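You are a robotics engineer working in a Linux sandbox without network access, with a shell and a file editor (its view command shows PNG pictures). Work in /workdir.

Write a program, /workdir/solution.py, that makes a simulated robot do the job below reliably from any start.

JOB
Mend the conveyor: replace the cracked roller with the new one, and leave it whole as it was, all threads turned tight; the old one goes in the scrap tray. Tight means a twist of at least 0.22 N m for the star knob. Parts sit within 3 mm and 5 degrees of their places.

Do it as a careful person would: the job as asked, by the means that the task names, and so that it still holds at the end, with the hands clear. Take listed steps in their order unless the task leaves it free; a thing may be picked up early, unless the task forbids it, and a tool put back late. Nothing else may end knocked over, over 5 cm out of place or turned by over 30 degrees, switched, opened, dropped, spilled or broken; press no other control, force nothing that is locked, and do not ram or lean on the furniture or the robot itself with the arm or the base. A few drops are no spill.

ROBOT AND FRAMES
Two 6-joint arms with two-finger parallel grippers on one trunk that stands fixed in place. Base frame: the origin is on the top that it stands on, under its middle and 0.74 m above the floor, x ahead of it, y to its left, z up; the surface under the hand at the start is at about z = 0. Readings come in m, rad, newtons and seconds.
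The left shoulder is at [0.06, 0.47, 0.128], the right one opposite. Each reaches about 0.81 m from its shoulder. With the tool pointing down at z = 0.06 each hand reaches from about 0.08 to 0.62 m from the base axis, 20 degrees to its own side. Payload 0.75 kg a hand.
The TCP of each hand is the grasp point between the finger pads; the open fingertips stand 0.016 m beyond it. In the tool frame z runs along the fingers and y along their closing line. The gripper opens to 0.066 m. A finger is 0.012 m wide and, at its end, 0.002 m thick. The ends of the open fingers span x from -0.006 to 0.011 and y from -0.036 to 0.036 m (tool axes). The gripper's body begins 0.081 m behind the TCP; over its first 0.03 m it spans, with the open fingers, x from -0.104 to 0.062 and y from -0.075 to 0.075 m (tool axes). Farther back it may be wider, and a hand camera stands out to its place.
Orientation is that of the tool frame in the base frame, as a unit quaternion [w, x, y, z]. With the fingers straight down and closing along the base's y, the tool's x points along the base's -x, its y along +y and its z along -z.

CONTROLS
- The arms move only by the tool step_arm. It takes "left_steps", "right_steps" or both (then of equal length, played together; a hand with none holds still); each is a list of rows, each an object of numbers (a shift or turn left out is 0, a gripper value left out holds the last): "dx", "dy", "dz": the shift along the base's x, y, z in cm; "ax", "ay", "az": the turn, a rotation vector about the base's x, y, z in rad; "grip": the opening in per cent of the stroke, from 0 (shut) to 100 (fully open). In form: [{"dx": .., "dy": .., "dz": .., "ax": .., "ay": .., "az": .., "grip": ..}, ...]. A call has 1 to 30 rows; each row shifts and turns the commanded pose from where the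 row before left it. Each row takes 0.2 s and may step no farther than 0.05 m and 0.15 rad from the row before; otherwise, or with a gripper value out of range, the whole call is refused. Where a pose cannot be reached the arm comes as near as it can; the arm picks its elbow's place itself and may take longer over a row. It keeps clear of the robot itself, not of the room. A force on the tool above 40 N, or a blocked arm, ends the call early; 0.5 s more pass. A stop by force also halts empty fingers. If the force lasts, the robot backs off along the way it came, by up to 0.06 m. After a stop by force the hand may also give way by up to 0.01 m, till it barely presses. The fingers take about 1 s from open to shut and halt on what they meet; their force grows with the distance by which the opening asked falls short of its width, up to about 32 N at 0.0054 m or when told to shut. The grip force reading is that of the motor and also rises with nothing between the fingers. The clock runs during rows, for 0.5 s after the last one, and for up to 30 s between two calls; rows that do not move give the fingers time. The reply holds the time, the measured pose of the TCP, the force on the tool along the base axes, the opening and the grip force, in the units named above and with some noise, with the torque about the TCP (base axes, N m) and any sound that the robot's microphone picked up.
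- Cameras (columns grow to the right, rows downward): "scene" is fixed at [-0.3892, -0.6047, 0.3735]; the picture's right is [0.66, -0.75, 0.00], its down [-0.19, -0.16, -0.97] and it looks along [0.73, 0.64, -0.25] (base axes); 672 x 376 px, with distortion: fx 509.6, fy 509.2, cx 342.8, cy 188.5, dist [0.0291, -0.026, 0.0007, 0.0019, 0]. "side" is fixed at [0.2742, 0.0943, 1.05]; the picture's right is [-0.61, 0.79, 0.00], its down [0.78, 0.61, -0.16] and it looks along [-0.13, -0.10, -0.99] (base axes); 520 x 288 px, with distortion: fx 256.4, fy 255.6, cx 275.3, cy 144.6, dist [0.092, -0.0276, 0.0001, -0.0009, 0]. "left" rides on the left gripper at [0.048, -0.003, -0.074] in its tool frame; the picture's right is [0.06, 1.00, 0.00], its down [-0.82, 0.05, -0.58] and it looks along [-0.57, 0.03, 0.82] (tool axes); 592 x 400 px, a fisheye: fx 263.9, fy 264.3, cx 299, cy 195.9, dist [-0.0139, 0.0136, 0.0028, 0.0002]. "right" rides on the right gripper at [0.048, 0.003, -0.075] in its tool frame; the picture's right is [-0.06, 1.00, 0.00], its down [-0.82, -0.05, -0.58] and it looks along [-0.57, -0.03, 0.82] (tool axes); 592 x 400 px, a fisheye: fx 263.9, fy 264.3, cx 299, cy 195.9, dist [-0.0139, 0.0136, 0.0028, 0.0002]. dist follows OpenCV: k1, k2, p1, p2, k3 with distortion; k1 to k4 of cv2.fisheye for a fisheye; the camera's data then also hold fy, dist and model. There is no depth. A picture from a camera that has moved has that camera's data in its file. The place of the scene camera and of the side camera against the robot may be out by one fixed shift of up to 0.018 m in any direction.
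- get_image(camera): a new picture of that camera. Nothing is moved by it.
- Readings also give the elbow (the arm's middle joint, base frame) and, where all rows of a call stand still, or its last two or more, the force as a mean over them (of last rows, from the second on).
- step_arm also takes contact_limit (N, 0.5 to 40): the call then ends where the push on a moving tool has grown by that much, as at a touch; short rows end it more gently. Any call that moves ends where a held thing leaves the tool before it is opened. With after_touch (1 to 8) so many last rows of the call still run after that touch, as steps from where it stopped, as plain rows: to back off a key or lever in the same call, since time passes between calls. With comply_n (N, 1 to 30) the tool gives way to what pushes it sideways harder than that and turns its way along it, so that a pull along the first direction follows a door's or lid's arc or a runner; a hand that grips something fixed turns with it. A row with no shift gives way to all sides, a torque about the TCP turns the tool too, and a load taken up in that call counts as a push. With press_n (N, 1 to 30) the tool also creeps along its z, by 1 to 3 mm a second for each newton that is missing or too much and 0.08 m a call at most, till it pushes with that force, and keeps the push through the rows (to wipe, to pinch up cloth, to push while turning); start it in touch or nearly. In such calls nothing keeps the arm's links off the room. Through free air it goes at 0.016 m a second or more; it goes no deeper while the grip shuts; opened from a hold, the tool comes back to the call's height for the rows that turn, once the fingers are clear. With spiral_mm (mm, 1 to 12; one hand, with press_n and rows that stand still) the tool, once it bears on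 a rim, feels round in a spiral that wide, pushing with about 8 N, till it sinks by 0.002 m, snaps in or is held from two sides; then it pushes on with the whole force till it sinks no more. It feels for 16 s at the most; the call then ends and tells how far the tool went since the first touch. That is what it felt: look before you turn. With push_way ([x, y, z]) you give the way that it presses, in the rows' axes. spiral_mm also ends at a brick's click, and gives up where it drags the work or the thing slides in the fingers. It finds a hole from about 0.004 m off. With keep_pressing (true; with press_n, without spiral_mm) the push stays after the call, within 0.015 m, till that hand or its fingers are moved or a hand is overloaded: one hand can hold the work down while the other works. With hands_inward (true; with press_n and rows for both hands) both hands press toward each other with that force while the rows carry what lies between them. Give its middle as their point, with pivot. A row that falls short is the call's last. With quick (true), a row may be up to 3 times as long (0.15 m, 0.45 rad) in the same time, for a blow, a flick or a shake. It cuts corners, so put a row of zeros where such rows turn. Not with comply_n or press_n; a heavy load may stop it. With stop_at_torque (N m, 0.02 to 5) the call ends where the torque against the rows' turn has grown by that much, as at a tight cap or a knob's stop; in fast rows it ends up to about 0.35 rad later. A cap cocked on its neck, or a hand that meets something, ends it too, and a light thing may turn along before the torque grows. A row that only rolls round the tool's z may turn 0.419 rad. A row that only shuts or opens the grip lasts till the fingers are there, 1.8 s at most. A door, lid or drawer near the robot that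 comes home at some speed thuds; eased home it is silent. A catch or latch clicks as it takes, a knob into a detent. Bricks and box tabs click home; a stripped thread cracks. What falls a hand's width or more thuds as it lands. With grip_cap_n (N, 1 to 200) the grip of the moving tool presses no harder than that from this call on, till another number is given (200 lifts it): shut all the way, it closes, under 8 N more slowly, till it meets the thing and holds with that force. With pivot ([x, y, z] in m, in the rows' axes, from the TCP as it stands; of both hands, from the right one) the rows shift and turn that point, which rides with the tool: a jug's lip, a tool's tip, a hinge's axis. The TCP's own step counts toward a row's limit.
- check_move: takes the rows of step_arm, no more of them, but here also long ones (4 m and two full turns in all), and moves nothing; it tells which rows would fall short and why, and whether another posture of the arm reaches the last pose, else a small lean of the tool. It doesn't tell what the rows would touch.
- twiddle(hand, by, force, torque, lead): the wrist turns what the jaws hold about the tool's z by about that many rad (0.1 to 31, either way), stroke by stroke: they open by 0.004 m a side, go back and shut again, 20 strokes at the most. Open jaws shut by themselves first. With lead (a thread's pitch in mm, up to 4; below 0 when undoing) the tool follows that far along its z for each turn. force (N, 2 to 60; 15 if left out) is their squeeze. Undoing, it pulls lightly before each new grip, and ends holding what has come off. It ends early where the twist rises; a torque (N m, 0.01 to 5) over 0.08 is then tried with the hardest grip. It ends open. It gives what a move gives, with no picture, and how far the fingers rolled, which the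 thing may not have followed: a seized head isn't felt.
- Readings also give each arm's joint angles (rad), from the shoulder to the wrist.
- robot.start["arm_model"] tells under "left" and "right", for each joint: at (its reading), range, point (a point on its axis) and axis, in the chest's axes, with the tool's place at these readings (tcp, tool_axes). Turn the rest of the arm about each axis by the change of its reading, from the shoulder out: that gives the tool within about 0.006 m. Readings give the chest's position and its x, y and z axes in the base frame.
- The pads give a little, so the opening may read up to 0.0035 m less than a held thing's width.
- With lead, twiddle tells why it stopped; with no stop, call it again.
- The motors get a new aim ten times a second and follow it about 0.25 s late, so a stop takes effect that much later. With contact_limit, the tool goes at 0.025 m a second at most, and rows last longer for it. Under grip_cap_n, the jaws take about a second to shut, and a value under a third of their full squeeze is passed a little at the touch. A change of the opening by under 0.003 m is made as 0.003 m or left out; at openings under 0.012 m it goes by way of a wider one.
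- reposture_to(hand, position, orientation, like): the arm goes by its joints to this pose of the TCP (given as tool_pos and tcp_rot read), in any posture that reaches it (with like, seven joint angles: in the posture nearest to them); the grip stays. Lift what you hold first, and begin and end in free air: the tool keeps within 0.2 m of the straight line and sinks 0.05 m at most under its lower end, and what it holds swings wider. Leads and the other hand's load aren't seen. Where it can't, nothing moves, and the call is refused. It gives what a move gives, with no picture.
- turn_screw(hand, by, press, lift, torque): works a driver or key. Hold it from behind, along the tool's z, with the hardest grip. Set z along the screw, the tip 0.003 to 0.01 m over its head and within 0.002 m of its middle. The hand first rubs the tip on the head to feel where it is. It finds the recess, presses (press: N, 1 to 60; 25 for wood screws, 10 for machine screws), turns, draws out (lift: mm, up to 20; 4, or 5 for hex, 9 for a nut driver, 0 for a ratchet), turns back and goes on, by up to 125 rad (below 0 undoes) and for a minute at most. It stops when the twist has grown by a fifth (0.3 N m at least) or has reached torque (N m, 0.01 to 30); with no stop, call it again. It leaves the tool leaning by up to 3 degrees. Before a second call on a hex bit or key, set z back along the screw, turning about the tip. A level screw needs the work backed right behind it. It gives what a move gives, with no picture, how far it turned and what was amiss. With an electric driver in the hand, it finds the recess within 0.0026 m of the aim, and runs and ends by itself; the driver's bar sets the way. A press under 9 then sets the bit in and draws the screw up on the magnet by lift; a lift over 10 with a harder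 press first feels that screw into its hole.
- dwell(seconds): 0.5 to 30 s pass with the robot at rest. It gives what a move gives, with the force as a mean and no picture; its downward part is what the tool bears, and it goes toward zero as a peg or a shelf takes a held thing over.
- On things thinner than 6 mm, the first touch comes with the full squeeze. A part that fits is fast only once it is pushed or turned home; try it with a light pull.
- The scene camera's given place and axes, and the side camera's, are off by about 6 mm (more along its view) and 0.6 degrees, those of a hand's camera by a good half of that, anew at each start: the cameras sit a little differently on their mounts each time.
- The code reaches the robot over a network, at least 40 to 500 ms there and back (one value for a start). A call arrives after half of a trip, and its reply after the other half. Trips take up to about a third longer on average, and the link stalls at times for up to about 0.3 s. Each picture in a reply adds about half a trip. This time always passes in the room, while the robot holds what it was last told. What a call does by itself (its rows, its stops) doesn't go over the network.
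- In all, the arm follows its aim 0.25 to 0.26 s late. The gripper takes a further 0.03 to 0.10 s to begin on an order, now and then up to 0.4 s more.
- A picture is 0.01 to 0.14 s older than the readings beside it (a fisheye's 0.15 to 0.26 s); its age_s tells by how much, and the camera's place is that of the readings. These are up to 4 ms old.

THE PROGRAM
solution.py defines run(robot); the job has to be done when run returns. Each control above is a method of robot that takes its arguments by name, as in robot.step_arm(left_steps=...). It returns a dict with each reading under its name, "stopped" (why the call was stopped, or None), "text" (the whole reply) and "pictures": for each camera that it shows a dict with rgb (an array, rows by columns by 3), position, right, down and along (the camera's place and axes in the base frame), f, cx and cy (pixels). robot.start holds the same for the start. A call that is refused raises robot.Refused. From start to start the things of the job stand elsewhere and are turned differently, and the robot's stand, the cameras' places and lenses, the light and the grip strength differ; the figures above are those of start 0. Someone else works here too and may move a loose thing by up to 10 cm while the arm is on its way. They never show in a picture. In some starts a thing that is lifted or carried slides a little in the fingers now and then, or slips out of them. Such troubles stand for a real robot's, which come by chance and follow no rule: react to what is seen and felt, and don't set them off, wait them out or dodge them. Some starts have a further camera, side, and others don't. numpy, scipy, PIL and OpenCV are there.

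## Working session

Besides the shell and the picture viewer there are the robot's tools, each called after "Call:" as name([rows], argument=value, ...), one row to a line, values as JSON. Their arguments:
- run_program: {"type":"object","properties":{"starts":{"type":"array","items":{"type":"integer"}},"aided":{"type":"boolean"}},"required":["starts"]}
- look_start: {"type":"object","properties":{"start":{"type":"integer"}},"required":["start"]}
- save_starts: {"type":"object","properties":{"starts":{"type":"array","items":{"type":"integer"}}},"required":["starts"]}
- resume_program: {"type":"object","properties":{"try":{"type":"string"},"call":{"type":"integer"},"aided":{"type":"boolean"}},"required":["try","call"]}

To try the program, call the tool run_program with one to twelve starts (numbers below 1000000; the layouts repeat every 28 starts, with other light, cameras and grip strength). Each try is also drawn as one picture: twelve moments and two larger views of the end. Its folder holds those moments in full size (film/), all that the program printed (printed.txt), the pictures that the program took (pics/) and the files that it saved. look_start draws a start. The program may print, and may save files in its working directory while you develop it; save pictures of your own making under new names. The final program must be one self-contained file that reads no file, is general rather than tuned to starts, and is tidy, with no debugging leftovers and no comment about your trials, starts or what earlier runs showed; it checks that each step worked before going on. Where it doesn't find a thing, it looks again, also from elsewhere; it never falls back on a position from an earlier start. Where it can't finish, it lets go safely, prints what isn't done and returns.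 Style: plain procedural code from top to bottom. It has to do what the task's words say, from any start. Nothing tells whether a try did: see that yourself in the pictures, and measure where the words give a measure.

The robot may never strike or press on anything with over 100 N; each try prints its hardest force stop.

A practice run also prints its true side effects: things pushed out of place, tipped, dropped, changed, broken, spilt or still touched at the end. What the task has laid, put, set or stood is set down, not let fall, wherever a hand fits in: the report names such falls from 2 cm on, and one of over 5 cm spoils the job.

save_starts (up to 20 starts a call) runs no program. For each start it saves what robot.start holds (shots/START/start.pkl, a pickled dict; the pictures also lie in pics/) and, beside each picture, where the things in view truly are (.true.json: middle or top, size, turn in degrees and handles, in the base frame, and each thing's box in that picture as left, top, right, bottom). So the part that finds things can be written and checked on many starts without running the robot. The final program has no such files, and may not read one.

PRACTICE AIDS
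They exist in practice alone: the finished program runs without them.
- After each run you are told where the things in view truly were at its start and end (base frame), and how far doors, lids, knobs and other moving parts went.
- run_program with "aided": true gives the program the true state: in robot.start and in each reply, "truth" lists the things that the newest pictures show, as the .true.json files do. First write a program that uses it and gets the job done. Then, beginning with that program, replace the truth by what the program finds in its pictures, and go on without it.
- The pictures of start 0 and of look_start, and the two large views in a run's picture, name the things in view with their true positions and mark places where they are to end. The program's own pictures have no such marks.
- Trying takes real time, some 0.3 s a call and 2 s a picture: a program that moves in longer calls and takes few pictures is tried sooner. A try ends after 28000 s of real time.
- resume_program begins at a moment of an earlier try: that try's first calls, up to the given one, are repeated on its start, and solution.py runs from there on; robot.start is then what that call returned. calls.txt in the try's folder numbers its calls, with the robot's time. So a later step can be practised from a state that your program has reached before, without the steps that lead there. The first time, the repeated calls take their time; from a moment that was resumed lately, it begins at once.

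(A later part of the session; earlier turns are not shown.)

```bash
cd /workdir && cat src/p3.py; sed -n 1,330p src/p4.py
```

```text
# ---------------------------------------------------------------- the arms

HANDS = {'left': 1, 'right': -1}
JOINTS = [0, 1, 3, 4, 5, 6]
# First guesses, refined by every move: how far each joint hangs below its aim, and how far friction holds it back.
SAG = np.array([0, -14., -7., 0, 0, 0]) / 1000
PLAY = np.array([2.5, 14., 7., 3., 4., 2.]) / 1000
OPEN, WRIST_BACK, STRETCH, ROLL_RANGE = .066, .2, .598, 3.

job = SimpleNamespace()


class Trouble(Exception):
    """A step could not be done."""


def forward(arm, q):
    """The tool's pose, as it is read, and the Jacobian at these joint angles."""
    model, T, axes, points = arm.model, frame(arm.chest), [], []
    for j, angle in zip(JOINTS, q):
        axis, point = unit(np.array(model['axis'][j])), np.array(model['point'][j])
        axes.append(T[:3, :3] @ axis)
        points.append(put(T, point))
        T = T @ turned(axis * (angle - model['at'][j]), point)
    T = T @ arm.tool
    return T, np.hstack([np.cross(axes, T[:3, 3] - np.array(points)), axes]).T


def take_readings(reply):
    for arm in job.arms.values():
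        q = np.array(reply[arm.name + '_joint angles'])[JOINTS]
        T, J = forward(arm, q)
        miss = np.array(reply[arm.name + '_tool_pos']) - T[:3, 3]
        arm.q = q + np.linalg.lstsq(np.vstack([5 * J[:3], np.eye(6)]), np.r_[5 * miss, np.zeros(6)], rcond=None)[0]
        arm.read = forward(arm, arm.q)[0]
        arm.gap = reply[arm.name + '_finger_gap']
        arm.force = np.array(reply[arm.name + '_contact_force'])
        arm.twist = -np.array(reply[arm.name + '_ft_torque']) @ arm.read[:3, 2]
    job.reply = reply  # DEV


def corrected(arm, read):
    """A reading of the tool's pose, less the error that the camera last showed."""
    return frame(read[:3, 3] + arm.shift, turn(arm.tilt) @ read[:3, :3])


def pose(arm):
    return corrected(arm, arm.read)


def as_read(arm, T):
    return frame(T[:3, 3] - arm.shift, turn(-arm.tilt) @ T[:3, :3])


def roll(arm):
    """The wrist's roll, clockwise from above, from the middle of its range."""
    return arm.q[5] * arm.roll_sense


def stretch(arm, T):
    return length(put(as_read(arm, T), [0, 0, -WRIST_BACK]) - arm.shoulder)


def within_reach(arm, T):
    """The pose, leant towards the shoulder as far as is needed to reach it."""
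    for _ in range(90):
        if stretch(arm, T) < STRETCH:
            break
        T = turned(.008 * unit(np.cross(T[:3, 2], T[:3, 3] - arm.shoulder)), T[:3, 3]) @ T
    return T


def joints_for(arm, T):
    want, q = as_read(arm, within_reach(arm, T)), arm.q
    d = apart(arm.read, want)
    n = 1 + int(max(length(d[:3]) / .03, length(d[3:]) / .2))
    for share in np.minimum(np.arange(1, n + 4) / n, 1):
        F, J = forward(arm, q)
        q = q + np.linalg.solve(J.T @ J + 1e-6 * np.eye(6), J.T @ apart(F, between(arm.read, want, share)))
    q[5] = np.clip((q[5] + np.pi) % (2 * np.pi) - np.pi, -ROLL_RANGE, ROLL_RANGE)
    return q


def sync(arm):
    """Makes the commanded pose a known one where the arm rests; at the start and at a stop the robot sets its own."""
    arm.aim = np.clip(arm.q + arm.sag, *arm.limits)
    T = forward(arm, arm.aim)[0]
    # A refusal only leaves a small offset, which the next moves take for sag.
    with suppress(job.robot.Refused):
        take_readings(job.robot.reposture_to(
            hand=arm.name, position=T[:3, 3].tolist(), like=np.insert(arm.q, 2, 0).tolist(),
            orientation=np.roll(Rotation.from_matrix(T[:3, :3]).as_quat(), 1).tolist()))


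def play(arm, rows, **options):
    """Plays the rows; gives the reason if they were stopped."""
    for first in range(0, len(rows), 30):
        reply = job.robot.step_arm(**{arm.name + '_steps': rows[first:first + 30]}, **options)
        take_readings(reply)
        if reply['stopped'] or 'press_n' in options:
            note('STOP', (reply['stopped'] or '')[:110], arm.force, round(arm.twist, 2))  # DEV
            sync(arm)
            return reply['stopped']
    return None


def row(d):
    return dict(zip(('dx', 'dy', 'dz', 'ax', 'ay', 'az'), map(float, np.r_[100 * d[:3], d[3:]])))


def grip_row(gap):
    return {'grip': float(np.clip(gap / OPEN * 100, 0, 100))}


def roll_rows(arm, to, step=.41):
    """Rows that roll the wrist to this angle."""
    angle = np.clip(to, -ROLL_RANGE, ROLL_RANGE) - arm.aim[5] * arm.roll_sense
    n = 1 + int(abs(angle) / step)
    arm.aim = arm.aim + np.eye(6)[5] * angle * arm.roll_sense
    return [row(np.r_[0, 0, 0, forward(arm, arm.aim)[0][:3, 2] * angle / n])] * n


def rows_to(arm, aim, step=.035):
    """Rows that take the commanded pose along a straight line to that of these joint angles."""
    aim = np.clip(aim, *arm.limits)
    A, B = forward(arm, arm.aim)[0], forward(arm, aim)[0]
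    swing = max(abs(aim - arm.aim).max(), length(apart(A, B)[3:]))
    n = 1 + int(max(length(B[:3, 3] - A[:3, 3]) / step, swing / min(.13, 6 * step)))
    while True:
        way = [frame(A[:3, 3] + s * (B[:3, 3] - A[:3, 3]), forward(arm, arm.aim + s * (aim - arm.aim))[0][:3, :3])
               for s in np.linspace(0, 1, n + 1)]
        steps = [apart(a, b) for a, b in zip(way, way[1:])]
        if max(length(d[3:]) for d in steps) < .145:
            break
        n += 1
    arm.aim = aim
    return [row(d) for d in steps]


def relax_rows(arm, lift=0.):
    """Rows that put the aim where the arm is, so that it neither presses nor creeps."""
    return rows_to(arm, arm.q + arm.sag + np.linalg.lstsq(forward(arm, arm.q)[1], np.eye(6)[2] * lift, rcond=.01)[0])


def move(arm, T, step=.035, free=.05, **options):
    """Goes to a pose, leading each joint by its friction.

    A miss smaller than free is taken to be due to the arm and not to a touch, and refines the sag and the friction.
    """
    q, before = joints_for(arm, T), arm.q
    way = q - before
    if abs(way).max() > .2:
        way = q - joints_for(arm, between(pose(arm), T, .8))
        way[5] = q[5] - before[5]
    sense = np.sign(way) * (abs(way) > .0007 * np.array([1, 1, 1, 2, 2, 2]))
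    stopped = play(arm, rows_to(arm, q + arm.sag + sense * arm.play, step) + [row(np.zeros(6))], **options)
    if not stopped and length(pose(arm)[:3, 3] - T[:3, 3]) < free:
        miss, far = np.clip(q - arm.q, -.03, .03), abs(q - before) > .03
        arm.sag = np.clip(arm.sag + np.where(far, .5, .4) * miss * abs(sense), SAG - .03, SAG + .03)
        arm.play = np.clip(arm.play + np.where(far, 0, .25) * miss * sense, .4 * PLAY, 1.7 * PLAY)
    return stopped


def settle(arm, T, within, tries=5, free=.05):
    """Moves until the tool is that near the pose."""
    T = within_reach(arm, T)
    for _ in range(tries):
        d = apart(pose(arm), T)
        if length(d[:3]) < within and length(d[3:]) < 8 * within:
            break
        if move(arm, T, .015, free):
            raise Trouble(f'the {arm.name} hand has met something')
    note('  settle', mm(apart(pose(arm), T)[:3]), deg(apart(pose(arm), T)[3:]), _)  # DEV


def jaws(arm, gap):
    if abs(gap - arm.gap) > .001:
        play(arm, [grip_row(gap)])


def picture(arm):
    pic = prepare(job.robot.get_image(camera=arm.name)['pictures'][arm.name], arm.mount, arm.gap)
    pic['frame'], pic['read'] = pose(arm) @ arm.mount, arm.read
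    keep(arm, pic)  # DEV
    return pic


def set_up(robot):
    job.robot, job.arms, start = robot, {}, robot.start
    for name, side in HANDS.items():
        model, chest = start['arm_model'][name], np.array(start['chest position'])
        sense = np.sign(np.dot(model['axis'][6], model['tool_axes'][2]))
        z, wrist = sense * unit(np.array(model['axis'][6])), np.array(model['point'][6])
        y = unit(np.cross(z, model['tool_axes'][0]))
        job.arms[name] = SimpleNamespace(
            name=name, side=side, model=model, chest=chest, shoulder=chest + model['point'][1], roll_sense=sense,
            tool=frame(wrist + z * (z @ (model['tcp'] - wrist)), np.column_stack([np.cross(y, z), y, z])),
            limits=(np.array(model['range'])[JOINTS] + [.01, -.01]).T, shift=np.zeros(3), tilt=np.zeros(3),
            sag=SAG, play=PLAY)
    take_readings(start)
    for arm in job.arms.values():
        pic = start['pictures'][arm.name]
        arm.mount = find_mount(pic, inv(arm.read) @ camera_frame(pic), arm.gap)
        note('mount', arm.name, mm(arm.mount[:3, 3]))  # DEV

# ---------------------------------------------------------------- what is known of the things

TILTS = [(frame(R=turn([a, 0, 0]) @ turn([0, 0, flip])), .2 * abs(a))
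         for a in np.radians([0, 7, -7, 14, -14, 21, -21, 28, -28]) for flip in (0, np.pi)]
KNOB_GRIP = KNOB_HEIGHT + .004
HOME = .003
SAME = np.eye(4)
ENDWISE = (SAME, level([0, -.026, 0], np.pi))
FALLEN, UPTURNED = tipped(1.43), tipped(np.pi)

# Of each kind of thing:
#   solids, colour   its model
#   rest, face       the heights of its origin and of its face when it lies on the table
#   yaws             the headings to try when searching
#   starts           the poses near a guess from which a fit is begun, each with a doubt
#   depth, tilt      how far a guess may be off in height and in tilt
#   turns, holds     the turns that leave it the same and the ways to hold it, each with a cost
#   gaps, opening    the least and the greatest gap of the jaws that hold it, and their opening to take it
#   shifts           how far it may move in them, along and about its axes
#   rim, clear       the heights over its seat at which it bears on the rim and at which it is clear
# The forms of a dropped knob or guide give only what differs from the upright one.
KINDS = {
    'knob': dict(
        solids=KNOB, colour=DARK, rest=0., face=.036, yaws=[0.],
        starts=[(level([0, 0, 0], a), 0) for a in np.radians([0, 36, 18, 54])], depth=.008, tilt=.03,
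        turns=[(level([0, 0, 0], a), 0) for a in np.arange(5) * 2 * np.pi / 5],
        holds=[(down([0, 0, KNOB_GRIP], -1.03), 0)], gaps=(.0245, .0365), opening=.046,
        shifts=[.002, .002, .002, .025, .025, .3], rim=.006, clear=.019),
    # Taken by its head with the hand leaning well over that, it can be stood up; else by its hub or by its ends.
    'fallen knob': dict(
        solids=moved(FALLEN, KNOB), face=.015, yaws=np.radians(range(0, 360, 20)),
        starts=[(SAME, 0), (level([0, 0, 0], np.pi), 0)], turns=[(SAME, 0)], gaps=(.016, .048), opening=.056,
        shifts=[.003, .002, .003, .05, .15, .1],
        holds=[(frame([x, 0, z], turn([0, b, 0])) @ down([0, 0, .008], a), .03 * (b < .4))
               for x, z, leans in ((.01, .0165, (.65, .5, .2, -.2, -.5)), (-.015, .0135, (.2, -.2, -.5)))
               for b in leans for a in (0, np.pi)]
        + [(frame([-.0047, 0, .013], turn([b, 0, 0])) @ down([0, 0, .008], a), .03)
           for b in (0, .35, -.35) for a in (-np.pi / 2, np.pi / 2)]),
    'upturned knob': dict(
        solids=moved(UPTURNED, KNOB), face=.02, gaps=(.016, .025), opening=.036,
        holds=[(frame([0, 0, .032], turn([0, .55, 0])) @ down([0, 0, .008], a), 0) for a in (0, np.pi)]),
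    # Its hub hangs between two rollers.
    'hanging knob': dict(
        tilt=.2, opening=.04,
        holds=[(frame([0, 0, .036], turn([0, 0, a]) @ turn([b, 0, 0])) @ down([0, 0, .012]), .02 * abs(b))
               for a in np.arange(4) * np.pi / 10 for b in (0, .25, -.25)]),
    'guide': dict(
        solids=GUIDE, colour=BLUE, rest=0., face=.008, yaws=np.radians(range(0, 180, 5)),
        starts=[(frame([x, 0, 0]) @ S, .12 * (x != 0)) for x in (0, -.02, .02, -.04, .04, -.06, .06) for S in ENDWISE],
        depth=.0003, tilt=.03, turns=[(SAME, 0)],
        holds=[(down([0, 0, .029], a) @ frame([-.012, 0, 0]), 0) for a in (0, np.pi)], gaps=(.0015, .006),
        opening=.022, shifts=[.004, .0003, .003, .003, .04, .01], rim=.016, clear=.021),
    'fallen guide': dict(
        solids=moved(TOPPLED, GUIDE), holds=[(down([0, -.024, .034], a), 0) for a in (0, np.pi)]),
    # It is taken aslant, with one fingertip on the table beside an edge and the other on the far slope.
    'tented guide': dict(
        solids=moved(TENTED, GUIDE), face=.012, gaps=(.02, .0345), opening=.046,
        shifts=[.004, .003, .003, .15, .04, .01],
        holds=[(frame([x, -.013 + s * .027, 0], turn([-s * .5, 0, 0])) @ down([0, -s * .023, .016], a), .2 * abs(x))
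               for x in (0, -.03, .03) for s in (-1, 1) for a in (0, np.pi)]),
    # One end of it lies on something. It is taken across its whole width, as it may also have rolled.
    'leaning guide': dict(
        face=.03, depth=.01, tilt=.15, gaps=(.0015, .045), opening=.054,
        starts=[(frame([0, 0, .125 * abs(b)], turn([0, b, 0])) @ S, .1) for b in (-.3, .3, -.15, .15) for S in ENDWISE],
        holds=[(down([x, -.013, .017 + dz], a), .2 * abs(x) + 4 * dz)
               for x in np.linspace(-.05, .05, 11) for dz in (0, .004, .008, .012) for a in (0, np.pi)]),
    'roller': dict(
        solids=ROLLER, colour=WARM, rest=ROLLER_RADIUS, face=.02, yaws=np.radians(range(0, 180, 10)),
        starts=[(SAME, 0)], depth=.008, tilt=.03, turns=TILTS,
        holds=[(down([x, 0, .008]), 4 * abs(x)) for x in (0, -.015, .015)], gaps=(.025, .037), opening=.041,
        shifts=[.005, .0015, .003, 1e-4, .06, .03], rim=.008, clear=.024),
    'tray': dict(
        solids=TRAY, colour=RED, rest=0., face=.02, yaws=np.radians(range(0, 180, 10)),
        starts=[(SAME, 0)], depth=.008, tilt=.03),
    'cradle': dict(
        solids=CRADLE, colour=BROWN, rest=0., face=.008, yaws=np.radians(range(0, 180, 15)),
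        starts=[(SAME, 0)], tilt=.03),
}
# The kinds that a dropped part of each colour may be found as, with the height of what it then lies on.
FORMS = {DARK: [(kind, floor) for kind in ('knob', 'fallen knob', 'upturned knob') for floor in (0, FLANGE_TOP)]
         + [('hanging knob', .023)],
         BLUE: [(kind, 0) for kind in ('guide', 'fallen guide', 'tented guide', 'leaning guide')]}
KNOB_LAYS = [(level([0, 0, 0], a) @ tipped(b) @ level([0, 0, 0], spin), .1 * b)
             for a in np.arange(8) * np.pi / 4 for b in (0, 1.43, 2.04) for spin in (0, np.pi)]
# What changes once it is in the fingers, so that it is laid down the right way up. A fallen guide is let go leaning
# beyond its balance. A leaning guide may be anywhere between the jaws.
RIGHTING = {
    'fallen knob': dict(turns=[(S @ inv(FALLEN), cost) for S, cost in KNOB_LAYS]),
    'upturned knob': dict(turns=[(S @ inv(UPTURNED), cost) for S, cost in KNOB_LAYS]),
    'hanging knob': dict(turns=KNOB_LAYS),
    'fallen guide': dict(opening=.013, turns=[(S @ turned([.82, 0, 0], np.array([0, -.026, 0])), 0) for S in ENDWISE]),
    'tented guide': dict(opening=.04, turns=[(S @ turned([s * 1.45, 0, 0], np.array([0, -.013 - s * .017, 0])), 0)
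                                             for S in ENDWISE for s in (-1, 1)]),
    'leaning guide': dict(solids=[box([-.13, y, 0], [.13, y + .021, .03]) for y in (-.044, -.023, -.002)]),
}

ROBOT = [rod([0, 0, 0], [0, 0, .095], .042), rod([0, 0, .09], [-.15, 0, .56], .02),
         box([-.26, -.08, .52], [-.06, .08, .7])] \
    + [rod([.06, y, 0], [.06, y, .15], .105) for y in (-.47, .47)] \
    + [box([-.15, y - .06, 0], [0, y + .06, .06]) for y in (-.47, .47)]
TABLE = [box([-2, -2, -1], [2, 2, 0])]
# In the conveyor's frame: its bulk, the space behind it in which the leaflet leans, and the reach of the bench.
BED = [box([-.085, -.125, -.1], [.085, .125, WALL_TOP])]
LEAFLET = moved(frame([.13, 0, 0], turn([0, .46, 0])), [box([0, -.38, -.1], [.4, .3, .36])])
BENCH = np.array([.4, .6])
FLOOR = np.dstack([GRID, 0 * GRID[..., 0]])


def add_thing(name, kind, seat=None, **changes):
    """state is 'seated' (in the conveyor), 'held', 'loose' or 'lost'; pose is where it was last seen."""
    thing = SimpleNamespace(**{'sought': KINDS[kind]['colour'], **KINDS[kind], **changes},
                            name=name, kind=kind, usual=kind, seat=seat, pose=seat, place=None, missed=[],
                            state='lost' if seat is None else 'seated')
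    job.things.append(thing)
    return thing


def held_thing():
    return next((t for t in job.things if t.state == 'held'), None)


def solids_of(state, but=None):
    return [s for t in job.things if t.state == state and t is not but for s in moved(t.pose, t.solids)]


def obstacles(but=None):
    return ROBOT + moved(job.conveyor, FRAME) + solids_of('seated', but) + solids_of('loose', but)


def hand_points(gap):
    """Points on the outside of the hand, in the tool frame."""
    depths = np.linspace(-.017, .072, 13)
    marks = [-.017, .005, .028, .05, .072]
    fingers = [[np.interp(d, marks, xs), side * (gap / 2 + np.interp(d, marks, [.002, .012, .021, .025, .025])), -d]
               for d in depths for side in (-1, 1)
               for xs in ([-.004, -.01, -.018, -.028, -.02], [.01, .016, .024, .032, .025])]
    blocks = [([-.022, 0, .025], np.linspace(-.078, .078, 9), [-.072, -.1]),
              ([.044, .066], [-.018, 0, .018], [-.065, -.09]), ([-.035, .035], [-.035, .035], [-.15, -.2]),
              ([-.106, -.08, -.055], [-.028, 0, .028], [-.1, -.125, -.15])]
    return np.vstack([fingers] + [np.stack(np.meshgrid(*b), -1).reshape(-1, 3) for b in blocks])


def closing_points(thing):
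    """Points on the hand that takes a thing. The fingertips close a long way on a guide, so all that way counts."""
    gaps = np.arange(thing.gaps[0], thing.opening, .006) if thing.colour == BLUE else []
    return np.vstack([hand_points(thing.opening)] + [hand_points(gap)[:8] for gap in gaps])


def surface_points(thing):
    return outline(moved(frame([0, 0, -1]), thing.solids), .015)[0] + [0, 0, 1]


def footprint(thing):
    """Points on a thing and on the ends of the fingers that take it."""
    fingers = put(thing.holds[0][0], hand_points(thing.opening))
    return np.vstack([surface_points(thing), fingers[fingers[:, 2] < .042]])


# ---------------------------------------------------------------- planning the hands' ways

def backed(T, distance):
    return T @ frame([0, 0, -distance])


def strain(arm, T):
    """The cost of a pose near the end of the arm's reach or of its roll, with the elbow far back, or leaning far."""
    out = (put(T, [0, 0, -WRIST_BACK]) - arm.shoulder)[:2]
    twist = (heading(as_read(arm, T)) - np.arctan2(out[1], out[0])) % (2 * np.pi) - np.pi
    return 12 * max(0, stretch(arm, raised(T, .03)) - .58) + max(0, abs(twist) - 2.7) + .3 * max(0, .27 - length(out)) \
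        + 2 * max(0, T[2, 2] + .58)


def room_for(poses, P, solids):
    """How clear of the solids these points of the tool are at each pose."""
    poses = np.array(poses)
    return clearance(np.einsum('nij,pj->npi', poses[:, :3, :3], P) + poses[:, None, :3, 3], solids).min(1)


def costs_of(arm, options, P, thing):
    """The whole cost of each (tool pose, cost): less where the points P are clear, and the pose is easy to get to."""
    poses = [T for T, _ in options]
    room = np.min([room_for([backed(T, d) for T in poses], P, obstacles(thing)) for d in (0, .045)]
                  + [4 * room_for(poses, P, TABLE)], 0)
    job.room = room  # DEV
    return np.interp(room, [-.1, 0, .005, .02], [4, .05, .01, 0]) \
        - 3 * np.minimum(room_for(poses, P, moved(job.conveyor, LEAFLET)), 0) \
        + [cost + strain(arm, T) + .004 * length(apart(pose(arm), T)[3:]) for T, cost in options]


def choose(arm, options, P, thing):
    costs = costs_of(arm, options, P, thing); i = costs.argmin()  # DEV
    note('choose', i, 'of', len(options), 'cost', round(costs[i], 3), 'room', mm(job.room[i]), 'stretch', mm(stretch(arm, options[i][0])), 'lean', deg(options[i][0][:2, 2]))  # DEV
    return costs_of(arm, options, P, thing).argmin()


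def plan_way(arm, T):
    """A way up, across and down to a pose, as low and straight as keeps the hand and its load clear of everything."""
    thing, here, shares = held_thing(), pose(arm), np.linspace(0, 1, 12)
    P = np.vstack([hand_points(arm.gap)] + ([put(thing.in_hand, surface_points(thing))] if thing else []))
    things, leaflet = TABLE, []
    if job.conveyor is not None:
        things, leaflet = TABLE + obstacles()[len(ROBOT):], moved(job.conveyor, LEAFLET)
    (ax, ay), (bx, by) = here[:2, 3], T[:2, 3]
    corners = [(max(ax, bx, .2), ay), (max(ax, bx, .2), by), (ax, by), (bx, ay), (.14, .22 * arm.side),
               (0, .22 * arm.side), (.27, .36 * arm.side)]
    best = np.inf, None
    for via in [[]] + [[frame([x, y, 0], F[:3, :3])] for x, y in corners for F in (here, T)]:
        marks = [here] + via + [T]
        detour = length(np.diff([F[:2, 3] for F in marks], axis=0)).sum() - length(T[:2, 3] - here[:2, 3])
        extra = .005 * detour + sum(.001 + .1 * strain(arm, raised(F, .12)) for F in via)
        if extra > best[0]:
            continue
        joints = [arm.q] + [joints_for(arm, raised(F, max(0, .12 - F[2, 3]))) for F in marks[1:]]
        turns = [corrected(arm, forward(arm, a + s * (b - a))[0])[:3, :3]
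                 for a, b in zip(joints, joints[1:]) for s in shares]
        for height in np.arange(.09, .25, .015):
            cost = extra + .01 * (height - .09)
            if cost > best[0]:
                break
            way = [raised(F, max(0, height - F[2, 3])) for F in marks]
            line = [A[:3, 3] + s * (B[:3, 3] - A[:3, 3]) for A, B in zip(way, way[1:]) for s in shares]
            poses = [frame(p, R) for p, R in zip(line, turns)]
            climbs = [between(A, B, s) for A, B in ((here, way[0]), (T, way[-1])) for s in (.3, .6)]
            cost += max(0, .016 - room_for(poses, P, things).min()) \
                + max(0, .016 - room_for(poses + climbs, P, ROBOT).min()) \
                + .25 * max(0, -room_for(poses, P, leaflet).min())
            best = min(best, (cost, way), key=lambda plan: plan[0])
    note('travel', arm.name, 'cost', mm(best[0]), [mm(F[:3, 3]) for F in best[1]])  # DEV
    return best[1] + [T]


def travel(arm, T):
    """Goes to a pose by a clear way; tells whether it got there."""
    sync(arm)
    for F in plan_way(arm, T):
        d = apart(pose(arm), within_reach(arm, F))
        if length(d[:3]) > .005 or length(d[3:]) > .03:
            stopped = move(arm, F, .025 if held_thing() else .035)
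            check_hold(arm)
            if stopped:
                raise Trouble(f'the {arm.name} hand was stopped on its way')
    if length(pose(arm)[:3, 3] - T[:3, 3]) > .025: note('SHORT', mm(pose(arm)[:3, 3] - T[:3, 3]))  # DEV
    return length(pose(arm)[:3, 3] - T[:3, 3]) < .025


def park(arm):
    travel(arm, down([.34, .38 * arm.side, .27]))


def use(arm):
    """Only one hand is over the work at a time."""
    if job.active is not arm:
        park(job.active)
        job.active = arm


def nearer_arm(*poses):
    return min(job.arms.values(), key=lambda arm: max(length(T[:2, 3] - arm.shoulder[:2]) for T in poses))


# ---------------------------------------------------------------- looking

NARROW, WIDE = (12, 6, 3, 2), (30, 15, 7, 3, 2)
SEEN, PLAIN = .55, .92
VIEWPOINTS = ((.17, .2), (.24, .08), (.12, .27))


def in_the_way(pic, but=None):
    """Everything known that may hide something in this picture."""
    load = held_thing()
    return obstacles(but) + (moved(pic['frame'] @ inv(job.active.mount) @ load.in_hand, load.solids) if load else [])


def fit_in_room(pic, T, solids, others, spread, **options):
    """fit, with poses in the base frame."""
    C = inv(pic['frame'])
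    T, count, share = fit(pic, C @ T, solids, moved(C, others), np.array(spread), **options)
    return pic['frame'] @ T, count, share


def take_error(arm, pic, seen_at):
    """Corrects the arm's readings so that the conveyor in this picture is where it belongs."""
    pic['frame'] = job.conveyor @ inv(seen_at) @ pic['frame']
    true = pic['frame'] @ inv(arm.mount)
    arm.shift, arm.tilt = true[:3, 3] - pic['read'][:3, 3], turn_of(true[:3, :3] @ pic['read'][:3, :3].T)
    pic['frame'] = corrected(arm, pic['read']) @ arm.mount


def see_conveyor(arm, pic, but, least):
    """The pose at which the conveyor, but for one part, appears; None if fewer outline points than least are met."""
    solids = FRAME + moved(inv(job.conveyor), solids_of('seated', but))
    others = [s for t in job.things if t.state == 'held' for s in moved(pose(arm) @ t.in_hand, t.solids)]
    others += solids_of('loose') + (moved(but.pose, but.solids) if but and but.state == 'seated' else [])
    if any(t.colour == BLUE and t.state == 'lost' for t in job.things):
        # A stray guide may cover the rollers' ends, so all that is near anything blue is left out.
        blue = cv2.dilate(np.uint8(colours(pic, pic['image'])[..., BLUE] > .5), np.ones((25, 25)))
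        pic = dict(pic, sight=pic['sight'] * (1 - blue))
    for spread, reaches in (([.004] * 3 + [.015] * 3, NARROW), ([.01] * 3 + [.04] * 3, WIDE)):
        T, count, share = fit_in_room(pic, job.conveyor, solids, others, spread, reaches=reaches,
                                      pivot=inv(arm.mount)[:3, 3], shades=[BLUE, WARM])
        job.seen = count, round(share, 2)  # DEV
        if count >= least and share > .6:
            return T
        if least == 30: note('locate FAILED', count, round(share, 2))  # DEV
    return None


def locate_hand(arm, pic, but=None, least=30):
    """Corrects the arm's readings by the conveyor. Tells whether enough of it was seen."""
    T = see_conveyor(arm, pic, but, least)
    if T is not None:
        take_error(arm, pic, T)
        note('locate', arm.name, *job.seen, mm(arm.shift), deg(arm.tilt), 'at', mm(put(inv(job.conveyor), pose(arm)[:3, 3])), 'roll', round(roll(arm), 1))  # DEV
    return T is not None


def aligned(arm, pic):
    """The picture, placed by the conveyor if that is in view."""
    T = see_conveyor(arm, pic, None, 100)
    return pic if T is None else dict(pic, frame=job.conveyor @ inv(T) @ pic['frame'])


def located_picture(arm, but=None):
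    """A picture in which the conveyor shows where the hand is; taken from higher up if need be."""
    for height in (0, .025, .025):
        if height:
            lift(arm, height)
        pic = picture(arm)
        if locate_hand(arm, pic, but):
```

```bash
cd /workdir && sed -n 330,760p src/p4.py
```

```text
        if locate_hand(arm, pic, but):
            return pic
    raise Trouble('the conveyor is not seen where it should be')


def measure(pic, thing, T, shift, depth):
    """Fits a thing that lies near this pose. Gives its pose and how well it is seen, from 0 to 1."""
    middle = np.mean([F[:3, 3] for _, F, _, _ in thing.solids[:2]], 0)
    spread = [shift, shift, depth, thing.tilt, thing.tilt, .3 if thing.colour == DARK else .1]
    best = T, 0
    for reaches in (NARROW, WIDE):
        for S, doubt in thing.starts:
            found, count, share = fit_in_room(pic, T @ S, thing.solids, in_the_way(pic, thing), spread,
                                              pivot=put(inv(pic['frame']) @ T @ S, middle), reaches=reaches)
            # From above a guide looks much the same either way round, so the way it last lay is preferred.
            doubt += .15 * (thing.colour == BLUE and found[:3, 0] @ thing.pose[:3, 0] < 0)
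            best = max(best, (found, share * ramp(count, 8, 24) - doubt), key=lambda pair: pair[1])
            if best[1] > .85:
                return best
    return best


def levelled(thing, T):
    """The level pose that leaves the thing's face where it is at this pose."""
    face = np.array([0, 0, thing.face - thing.rest])
    return level(put(T, face) - face, heading(T))


def resting(thing, T, floor):
    """The pose of a thing that rests at this height and is seen at this pose."""
    if thing.kind == 'leaning guide':
        pitched = frame(R=turn([0, -np.arcsin(T[2, 0]), 0]))
        return level(put(T, GUIDE_MIDDLE), heading(T)) @ pitched @ frame(-GUIDE_MIDDLE)
    T = levelled(thing, T)
    return T if floor else raised(T, thing.rest - T[2, 3])


def guesses_for(pics, thing, floor):
    """The scores, pictures and poses of the best matches for a thing on the table or, with a floor, on the conveyor.

    Matches near its last place count for more.
    """
    local = abs(put(inv(job.conveyor), FLOOR)[..., :2])
    possible = (local < [.1, .14]).all(-1) if floor else \
        (local < BENCH + .02).all(-1) & (clearance(FLOOR + [0, 0, .01], moved(job.conveyor, FRAME)) > .005)
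    distance = 0 * possible if thing.pose is None else length(GRID - thing.pose[:2, 3])
    cost, guesses = np.where(possible & (distance < .4), np.minimum(distance, .25), 9), []
    # The gaps between the rollers are as dark as a knob.
    cost += .35 * (local < [UPRIGHT_X, .125]).all(-1) * (thing.colour == DARK)
    for pic in pics:
        hidden_by = [s for s in in_the_way(pic) if not floor or s[3] == thing.colour]
        view = table_view(pic, floor + thing.face, hidden_by)[0]
        scores, yaws = match(view, thing.solids, {thing.colour: thing.sought}, thing.yaws)
        for _ in range(4):
            cell = np.unravel_index((scores - cost).argmax(), scores.shape)
            if scores[cell] > .2:
                T = level(np.r_[GRID[cell], floor + thing.rest], yaws[cell])
                guesses.append((scores[cell] - cost[cell], pic, T))
            scores[length(GRID - GRID[cell]) < .04] = 0
    return sorted(guesses, key=lambda guess: -guess[0])


def sighting(thing, floor, score, pic, guess):
    """The merit and the pose of a thing that is guessed to rest at this height. The merit is 1 + score / 2 at most."""
    T, quality = measure(pic, thing, guess, .008, .012)
    P = put(T, surface_points(thing))
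    afloat, sunk = abs(P[:, 2].min() - floor), -clearance(P, moved(job.conveyor, BED)).min()
    merit = quality + score / 2 - 6 * min(afloat, .04) - .3 * ramp(sunk, .005, .012) * (thing.colour == BLUE)
    note('spot', thing.name, thing.kind, floor, round(score, 2), round(quality, 2), 'merit', round(merit, 2), mm(T[:3, 3]), deg(heading(T)))  # DEV
    # The parts are also printed on the leaflet, so in its place only a very good match counts.
    printed = merit < 1.05 and clearance(T[:3, 3], moved(job.conveyor, LEAFLET)) < -.025
    return merit * (quality > SEEN and not printed), resting(thing, T, floor)


def blue_rays(pic, T):
    """The rays that pass near a guide at this pose and meet no other guide.

    Gives their origin, their ways, how far they go until they meet something known, and how blue they look.
    """
    uv = np.mgrid[:pic['rgb'].shape[1]:3, :pic['rgb'].shape[0]:3].reshape(2, -1).T
    ways, eye = rays(pic, uv) @ pic['frame'][:3, :3].T, frame(-pic['frame'][:3, 3])
    near = in_sight(pic, uv) & (cast(moved(eye @ T, [box([-.22, -.05, -.04], [.22, .05, .04])]), ways)[1] != NONE)
    depth, met = cast(moved(eye, in_the_way(pic)), ways)
    keep = near & (met != BLUE)
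    return eye, ways[keep], depth[keep], ramp(colours(pic, sample(pic['image'], uv))[keep, BLUE], .3, .7)


def fit_silhouette(pics, guess):
    """The merit and the pose of a guide's middle at which it best covers the blue and both its halves are borne."""
    views, solids = [blue_rays(pic, guess) for pic in pics], moved(frame(-GUIDE_MIDDLE), GUIDE[:2])
    blue = np.concatenate([view[3] for view in views])
    ground = [s for s in TABLE + obstacles()[len(ROBOT):] if clearance(put(guess, GUIDE_EDGES), [s]).min() < .07]

    def merit(T):
        covered = np.concatenate([cast(moved(eye @ T, solids), ways)[0] < far + .004 for eye, ways, far, _ in views])
        gaps = clearance(put(T, GUIDE_EDGES), ground).reshape(2, -1).min(1)
        return blue[covered].sum() / (np.maximum(blue, covered).sum() + 50) - 2 * abs(gaps).sum()

    def climb(best, T, step):
        axes = turn([0, 0, heading(T)])
        for d in np.kron(np.diag([2, .5, 1.5, 25, 10, 5]), [[step], [-step]]):
            for _ in range(4):
                F = frame(T[:3, 3] + axes @ d[:3], turn(axes @ d[3:]) @ T[:3, :3])
                tried = merit(F)
                if tried <= best:
                    break
                best, T = tried, F
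        return best, T

    starts = [guess @ frame(R=turn([0, pitch, 0]) @ turn([0, 0, end]) @ turn([spin, 0, 0]))
              for pitch in (0, .3, -.3) for end in (0, np.pi) for spin in (0, -np.pi / 2, TENT_ROLL)]
    fits = [(merit(T), T) for T in starts]
    for step, kept in ((.016, 18), (.008, 12), (.004, 8), (.002, 4), (.001, 2)):
        fits = sorted([climb(*found, step) for found in fits[:kept]], key=lambda found: -found[0])
    return fits[0]


def as_kind(thing, kind, **changes):
    """A copy of a thing in one of its forms."""
    form = {**KINDS[thing.usual], **KINDS[kind]} if thing.colour in FORMS else {}
    return SimpleNamespace(**{**vars(thing), **form, 'kind': kind, **changes})


def lies_raised(pics, guide):
    """Tells whether these pictures from several sides show a lost guide lying on something."""
    fits = [fit_silhouette(pics, T @ frame(GUIDE_MIDDLE))
            for floor in (0, FLANGE_TOP) for _, _, T in guesses_for(pics, as_kind(guide, 'guide'), floor)[:2]]
    merit, T = max(fits, key=lambda found: found[0], default=(0, None))
    if fits: note('silhouette', len(pics), round(merit, 2), mm(put(inv(job.conveyor), T[:3, 3])), 'tilt', deg(np.arccos(T[2, 2])), 'pitch', deg(np.arcsin(T[2, 0])))  # DEV
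    if merit < .6 or T[2, 3] + .125 * abs(T[2, 0]) < .036:
        return False
    vars(guide).update(vars(as_kind(guide, 'leaning guide')), state='loose')
    guide.pose = resting(guide, T @ frame(-GUIDE_MIDDLE), 0)
    return True


def spot(pics, thing, least=PLAIN):
    """Searches these pictures for a thing in each of its forms. Tells whether a match of this merit was found."""
    thing.state = 'lost'
    forms = [(as_kind(thing, kind), floor) for kind, floor in FORMS.get(thing.colour, [(thing.usual, 0)])]
    guesses = [(form, floor, *guess) for form, floor in forms for guess in guesses_for(pics, form, floor)[:8]]
    best = least, None, None
    for form, floor, score, pic, guess in sorted(guesses, key=lambda each: -each[2]):
        if 1 + score / 2 > best[0]:
            best = max(best, (*sighting(form, floor, score, pic, guess), form), key=lambda found: found[0])
    if best[1] is not None:
        vars(thing).update(vars(best[2]), state='loose', pose=best[1])
    return best[1] is not None


def fell_into_seat(pic, thing):
    """Tells whether a part that was lost over its seat is seen there."""
    near, plain = (.12, .8) if thing.colour == BLUE else (.03, SEEN)
    if thing.seat is None or length(thing.pose[:2, 3] - thing.seat[:2, 3]) > near:
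        return False
    seated = as_kind(thing, thing.usual, pose=raised(thing.seat, .004))
    T, quality = measure(pic, seated, seated.pose, .004, .008)
    note('in seat?', thing.name, round(quality, 2), mm(apart(thing.seat, T)[:3]), deg(apart(thing.seat, T)[3:]))  # DEV
    if quality > plain:
        vars(thing).update(vars(seated), state='seated', pose=T)
    return thing.state == 'seated'


def look_round(arm, x, y):
    """Three pictures from high above that cover the table on the arm's side and in the middle."""
    use(arm)
    if not held_thing():
        jaws(arm, OPEN)
    pics = []
    for pitch in (.3, -.15, -.6):
        T = frame(R=turn([0, -pitch, 0])) @ down([0, 0, 0])
        T = frame(np.array([x, y * arm.side, .38]) - put(T, arm.mount[:3, 3])) @ T
        if pics:
            move(arm, T)
        else:
            travel(arm, T)
        pics.append(picture(arm) if job.conveyor is None else aligned(arm, picture(arm)))
    return pics


def search(arm, thing):
    """Looks for a thing all round where it was, then over the whole table; at first only a plain match will do."""
    located = []
    for (x, y), least, first in zip(VIEWPOINTS, (PLAIN, .75, 0), (0, .7, -.7)):
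        pics = []
        for yaw in (first, first + 2.1, first - 2.1) if thing.pose is not None else ():
            use(arm)
            if not held_thing():
                jaws(arm, OPEN)
            views = [(down(np.r_[thing.pose[:2, 3] + [dx, dy], .17], yaw), length([dx, dy]))
                     for dx in (-.05, 0, .05) for dy in (-.05, 0, .05)]
            travel(arm, views[choose(arm, views, hand_points(arm.gap), None)][0])
            pics.append(picture(arm))
            if locate_hand(arm, pics[-1], least=70):
                located.append(pics[-1])
                if fell_into_seat(pics[-1], thing):
                    return
            if thing.colour != BLUE and spot(pics[-1:], thing, least):
                return
        # One picture does not tell how high a guide lies; those that the conveyor has not placed tell it roughly.
        several = located[-3:] if len(located) > 1 else pics if thing.missed else []
        if thing.colour == BLUE and (lies_raised(several, thing) or spot(pics, thing, least)):
            return
        for each in [arm] + [other for other in job.arms.values() if other is not arm and not held_thing()]:
            if spot(look_round(each, x, y), thing, least):
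                return
    raise Trouble(f'the {thing.name} is not found')


def look_at(arm, thing):
    """Measures a loose thing anew and tells whether it lies where it was thought to; if not, finds it again."""
    pic, before = picture(arm), thing.pose
    located = locate_hand(arm, pic, least=100)
    T, quality = measure(pic, thing, before, .006, thing.depth)
    note('look', thing.name, round(quality, 2), mm(apart(before, T)[:3]), deg(apart(before, T)[3:]), located)  # DEV
    if quality < SEEN:
        if not spot([pic], thing):
            search(arm, thing)
        return False
    if thing.kind == 'guide':
        T = pic['frame'] @ slid_to_hole(pic, inv(pic['frame']) @ T)
        note('  hole', pic['hole'])  # DEV
    T = thing.pose = levelled(thing, T)
    if not located:
        # Without the conveyor in sight, the thing's known height tells that of the hand.
        arm.shift = arm.shift + [0, 0, before[2, 3] - T[2, 3]]
        thing.pose[2, 3] = before[2, 3]
    return length(T[:2, 3] - before[:2, 3]) < .015


def view_conveyor(arm):
    """Looks round until the conveyor is seen. Gives the pictures, the best of them and the conveyor's pose in it."""
    for x, y in VIEWPOINTS:
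        pics, guesses, best = look_round(arm, x, y), [], (250, None, None)
        for pic in pics:
            scores, yaws = match(table_view(pic, .055)[0], WHOLE, {BLUE: BLUE, WARM: WARM},
                                 np.radians(range(-90, 90, 6)))
            cell = np.unravel_index(scores.argmax(), scores.shape)
            guesses.append((scores[cell], pic, level(np.r_[GRID[cell], 0], yaws[cell])))
        for score, pic, guess in sorted(guesses, key=lambda guess: -guess[0])[:2]:
            # The rollers repeat, so the fit starts at several places along the conveyor.
            for along in np.arange(-.08, .09, .02):
                T, count, share = fit_in_room(pic, guess @ frame([0, along, 0]), WHOLE, [], [.015] * 3 + [.06] * 3,
                                              shades=[BLUE, WARM], reaches=(18, 9, 5, 3, 2))
                if score > .2 and share > .6 and count > best[0]:
                    note('conveyor', arm.name, round(score, 2), count, round(share, 2), mm(T[:3, 3]), deg(turn_of(T[:3, :3])))  # DEV
                    best = count, pic, T
        if best[1] is not None:
            return pics, best[1], best[2]
    raise Trouble('the conveyor is not found')


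def cracked_slot(pics):
    """The number of the slot whose roller is brown rather than yellow, or None if that is not plain."""
    hues = []
    for y in SLOTS:
        P = put(job.conveyor, [[x, y + side, .059] for x in np.linspace(-.03, .03, 15) for side in (-.005, 0, .005)])
        rgb = []
        for pic in pics:
            uv = project(pic, put(inv(pic['frame']), P))
            rgb.append(sample(pic['image'], uv)[in_sight(pic, uv)])
        r, g, b = np.vstack(rgb).T
        warm = r > 1.2 * b + 5
        hues.append(np.median((r - g)[warm] / (r - b)[warm]) if warm.sum() > 15 else np.nan)
    if np.isnan(hues).any() or np.diff(np.sort(hues))[-1] < .06:
        return None
    return np.argmax(hues)


def coloured_cells(pic, hidden_by=()):
    """The cells of the table in which something coloured is seen, and all that are seen."""
    view, seen = table_view(pic, .008, hidden_by)
    return cv2.blur(view[..., [BLUE, WARM, RED]].max(-1), (3, 3)) > .15, seen


def survey():
    """Finds the conveyor, its parts and the bare parts of the table. Gives the cracked roller and the pictures."""
    views = [view_conveyor(arm) for arm in job.arms.values()]
    # The hands' places are read better than their tilts, so the conveyor is placed by where it sees them.
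    read = np.array([pic['read'][:3, 3] for _, pic, _ in views])
    local = np.array([put(inv(T), pic['read'][:3, 3]) for _, pic, T in views])
    yaw = np.arctan2(*(read[0] - read[1])[1::-1]) - np.arctan2(*(local[0] - local[1])[1::-1])
    job.conveyor = level((read - put(level([0, 0, 0], yaw), local)).mean(0) * [1, 1, 0], yaw)
    for end, side in (('near', -1), ('far', 1)):
        add_thing(f'{end} knob', 'knob', job.conveyor @ knob_seat(side), rise=0.)
        add_thing(f'{end} guide', 'guide', job.conveyor @ guide_seat(side))
    rollers, pics = [add_thing('roller', 'roller', job.conveyor @ roller_seat(y)) for y in SLOTS], []
    for arm, (more, best, T) in zip(job.arms.values(), views):
        take_error(arm, best, T)
        note('error', arm.name, mm(arm.shift), deg(arm.tilt), mm(job.conveyor[:3, 3]), deg(heading(job.conveyor)))  # DEV
        pics += [aligned(arm, dict(pic, frame=corrected(arm, pic['read']) @ arm.mount)) for pic in more]
    job.bare = np.any([seen & ~coloured for coloured, seen in map(coloured_cells, pics)], 0)
    for x, y in VIEWPOINTS[1:]:
        if cracked_slot(pics) is None:
            pics += look_round(job.active, x, y)
    if cracked_slot(pics) is None:
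        raise Trouble('no roller is seen to be cracked')
    return rollers[cracked_slot(pics)], pics


# ---------------------------------------------------------------- taking and laying

def holds(arm, thing):
    return thing.gaps[0] < arm.gap < thing.gaps[1]


def check_hold(arm):
    thing = held_thing()
    if thing and not holds(arm, thing):
        thing.state, thing.pose = 'lost', pose(arm) @ thing.in_hand
        raise Trouble(f'the {thing.name} has left the fingers')


def measure_held(arm, pic, thing):
    """Sees how the thing lies in the fingers."""
    T, best = inv(arm.mount) @ thing.in_hand, (None, 0, 0)
    middle, others = put(inv(arm.mount), [.003, 0, .01]), moved(inv(pic['frame']), obstacles(thing))
    if thing.kind == 'guide':
        T = slid_to_hole(pic, T)
    for reaches in ((8, 4, 2, 2), (24, 12, 6, 3, 2)):
        spread = np.array(thing.shifts) * (reaches[0] / 8) ** .5
        best = max(best, fit(pic, T, thing.solids, others, spread, middle, reaches), key=lambda f: f[1] * f[2])
        if best[2] > .8:
            break
    note('held', thing.name, best[1], round(best[2], 2), mm(apart(thing.in_hand, arm.mount @ (T if best[0] is None else best[0]))[:3]), deg(apart(thing.in_hand, arm.mount @ (T if best[0] is None else best[0]))[3:]), pic.get('hole', ''), 'is', mm((arm.mount @ (T if best[0] is None else best[0]))[:3, 3]))  # DEV
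    if best[1] >= 15 and best[2] > .35:
        T = arm.mount @ best[0]
        # A knob's turn about its own axis does not matter.
        thing.in_hand = T @ level([0, 0, 0], heading(inv(T) @ thing.in_hand) * (thing.kind == 'knob'))


def plan_hold(arm, thing):
    """Chooses how to hold the thing where it lies; gives the tool's pose."""
    ways = [(S, H, a + b + .1 * sum(length(apart(thing.pose @ S @ H, T)) < .15 for T in thing.missed))
            for S, a in thing.turns for H, b in thing.holds]
    goal = thing.place if thing.state == 'seated' else thing.seat
    if thing.kind == 'guide' and goal is not None:
        # A guide fits one way round only, so the hold has to suit where it goes as well.
        ways = [(S, H, cost + strain(arm, goal @ H)) for S, H, cost in ways]
    S, H, _ = ways[choose(arm, [(thing.pose @ S @ H, cost) for S, H, cost in ways], closing_points(thing), thing)]
    thing.in_hand = inv(H)
    return thing.pose @ S @ H


def draw_clear(arm, guide):
    """Slides a guide to where the fingers get round it, with their shut tips pressed on its flat leg."""
    def merit(shift):
        way = [frame(s * shift) @ guide.pose for s in (.3, .6, 1)]
        room = room_for([way[-1] @ H for H, _ in guide.holds], closing_points(guide), obstacles(guide)).max()
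        return min(room, .015) + 4 * min(room_for(way, surface_points(guide), obstacles(guide)).min(), .002) \
            - .05 * length(shift)

    shift = max([d * turn([0, 0, a])[0] for d in (.03, .05, .08, .11) for a in np.arange(24) * np.pi / 12], key=merit)
    jaws(arm, 0)
    flat = guide.pose @ ENDWISE[guide.kind == 'fallen guide']
    touches = [flat @ frame([x, -.017, .004], turn([lean, 0, 0])) @ down([0, 0, .017], a)
               for x in (-.05, -.015, .015, .05) for lean in (0, .2, .35) for a in np.arange(4) * np.pi / 2]
    costs = 20 * np.maximum(.003 - room_for([frame(shift) @ T for T in touches], hand_points(0), obstacles(guide)), 0) \
        + [.1 * length(T[:2, 3] - guide.pose[:2, 3]) + .02 * length(T[:2, 2]) for T in touches]
    T = touches[choose(arm, list(zip(touches, costs)), hand_points(0), guide)]
    travel(arm, raised(T, .07))
    settle(arm, raised(T, .01), .002)
    lower(arm, T, .004)
    rows = rows_to(arm, arm.aim + joints_for(arm, frame(shift + .01 * unit(shift)) @ pose(arm)) - arm.q, .005)
    play(arm, [row(np.zeros(6))] * 3 + rows, press_n=6, push_way=[0, 0, -1])
    note('drawn', mm(shift), mm(pose(arm)[:3, 3] - T[:3, 3]), arm.force)  # DEV
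    guide.pose = frame(apart(T, pose(arm))[:3] * [1, 1, 0]) @ guide.pose
    lift(arm, .06)


def reach_over(arm, thing):
    """Brings the hand, opened for the thing, just over it and sees exactly where it is now."""
    for _ in range(6):
        use(arm)
        if thing.state == 'lost':
            search(arm, thing)
        elif thing.state == 'seated':
            jaws(arm, thing.opening)
            travel(arm, backed(plan_hold(arm, thing), .045))
            located_picture(arm)
            return
        elif thing.kind == 'leaning guide':
            jaws(arm, thing.opening)
            travel(arm, backed(plan_hold(arm, thing), .07))
            locate_hand(arm, picture(arm), least=100)
            return
        else:
            jaws(arm, OPEN)
            travel(arm, backed(plan_hold(arm, thing), .085))
            if not look_at(arm, thing):
                continue
            T = plan_hold(arm, thing)
            if thing.kind in ('guide', 'fallen guide') \
                    and room_for([T], closing_points(thing), obstacles(thing))[0] < -.0005:
                draw_clear(arm, thing)
                continue
            jaws(arm, thing.opening)
            travel(arm, backed(T, .045))
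            if look_at(arm, thing):
                return
    raise Trouble(f'the {thing.name} is not seen clearly')


def close_round(arm, thing, T):
    """Brings the open fingers down round the thing, to this pose, and grips it."""
    if thing.kind == 'leaning guide':
        settle(arm, raised(T, .032), .0015, 3)
        lower(arm, raised(T, .003), 0)
    elif thing.kind == 'tented guide':
        # The fingertips go down until they bear on the table, and once more when they are nearly round it.
        settle(arm, raised(T, .032), .0015, 3)
        for gap in (arm.gap, .037):
            jaws(arm, gap)
            lower(arm, T, .006)
    else:
        if length(apart(pose(arm), T)[:3]) > .015:
            settle(arm, backed(T, .027), .0015, 3)
            move(arm, T, .008, free=.003, contact_limit=25)
        settle(arm, T, .0013, 3, free=.006)
        settle(arm, T, .004, 2, free=.006)
        if length(apart(pose(arm), T)[:3]) > .005:
            raise Trouble(f'the fingers do not get round the {thing.name}')
    # The jaws centre the thing and square it; what is left of the miss stays in the hold.
    x, _, z, _, pitch, _ = apart(np.eye(4), inv(pose(arm)) @ T)
    jaws(arm, max(0, thing.gaps[0] - .004))
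    if not holds(arm, thing):
        raise Trouble(f'the {thing.name} is not in the fingers')
    return frame([x, 0, z], turn([0, pitch, 0]))


def lift(arm, height):
```

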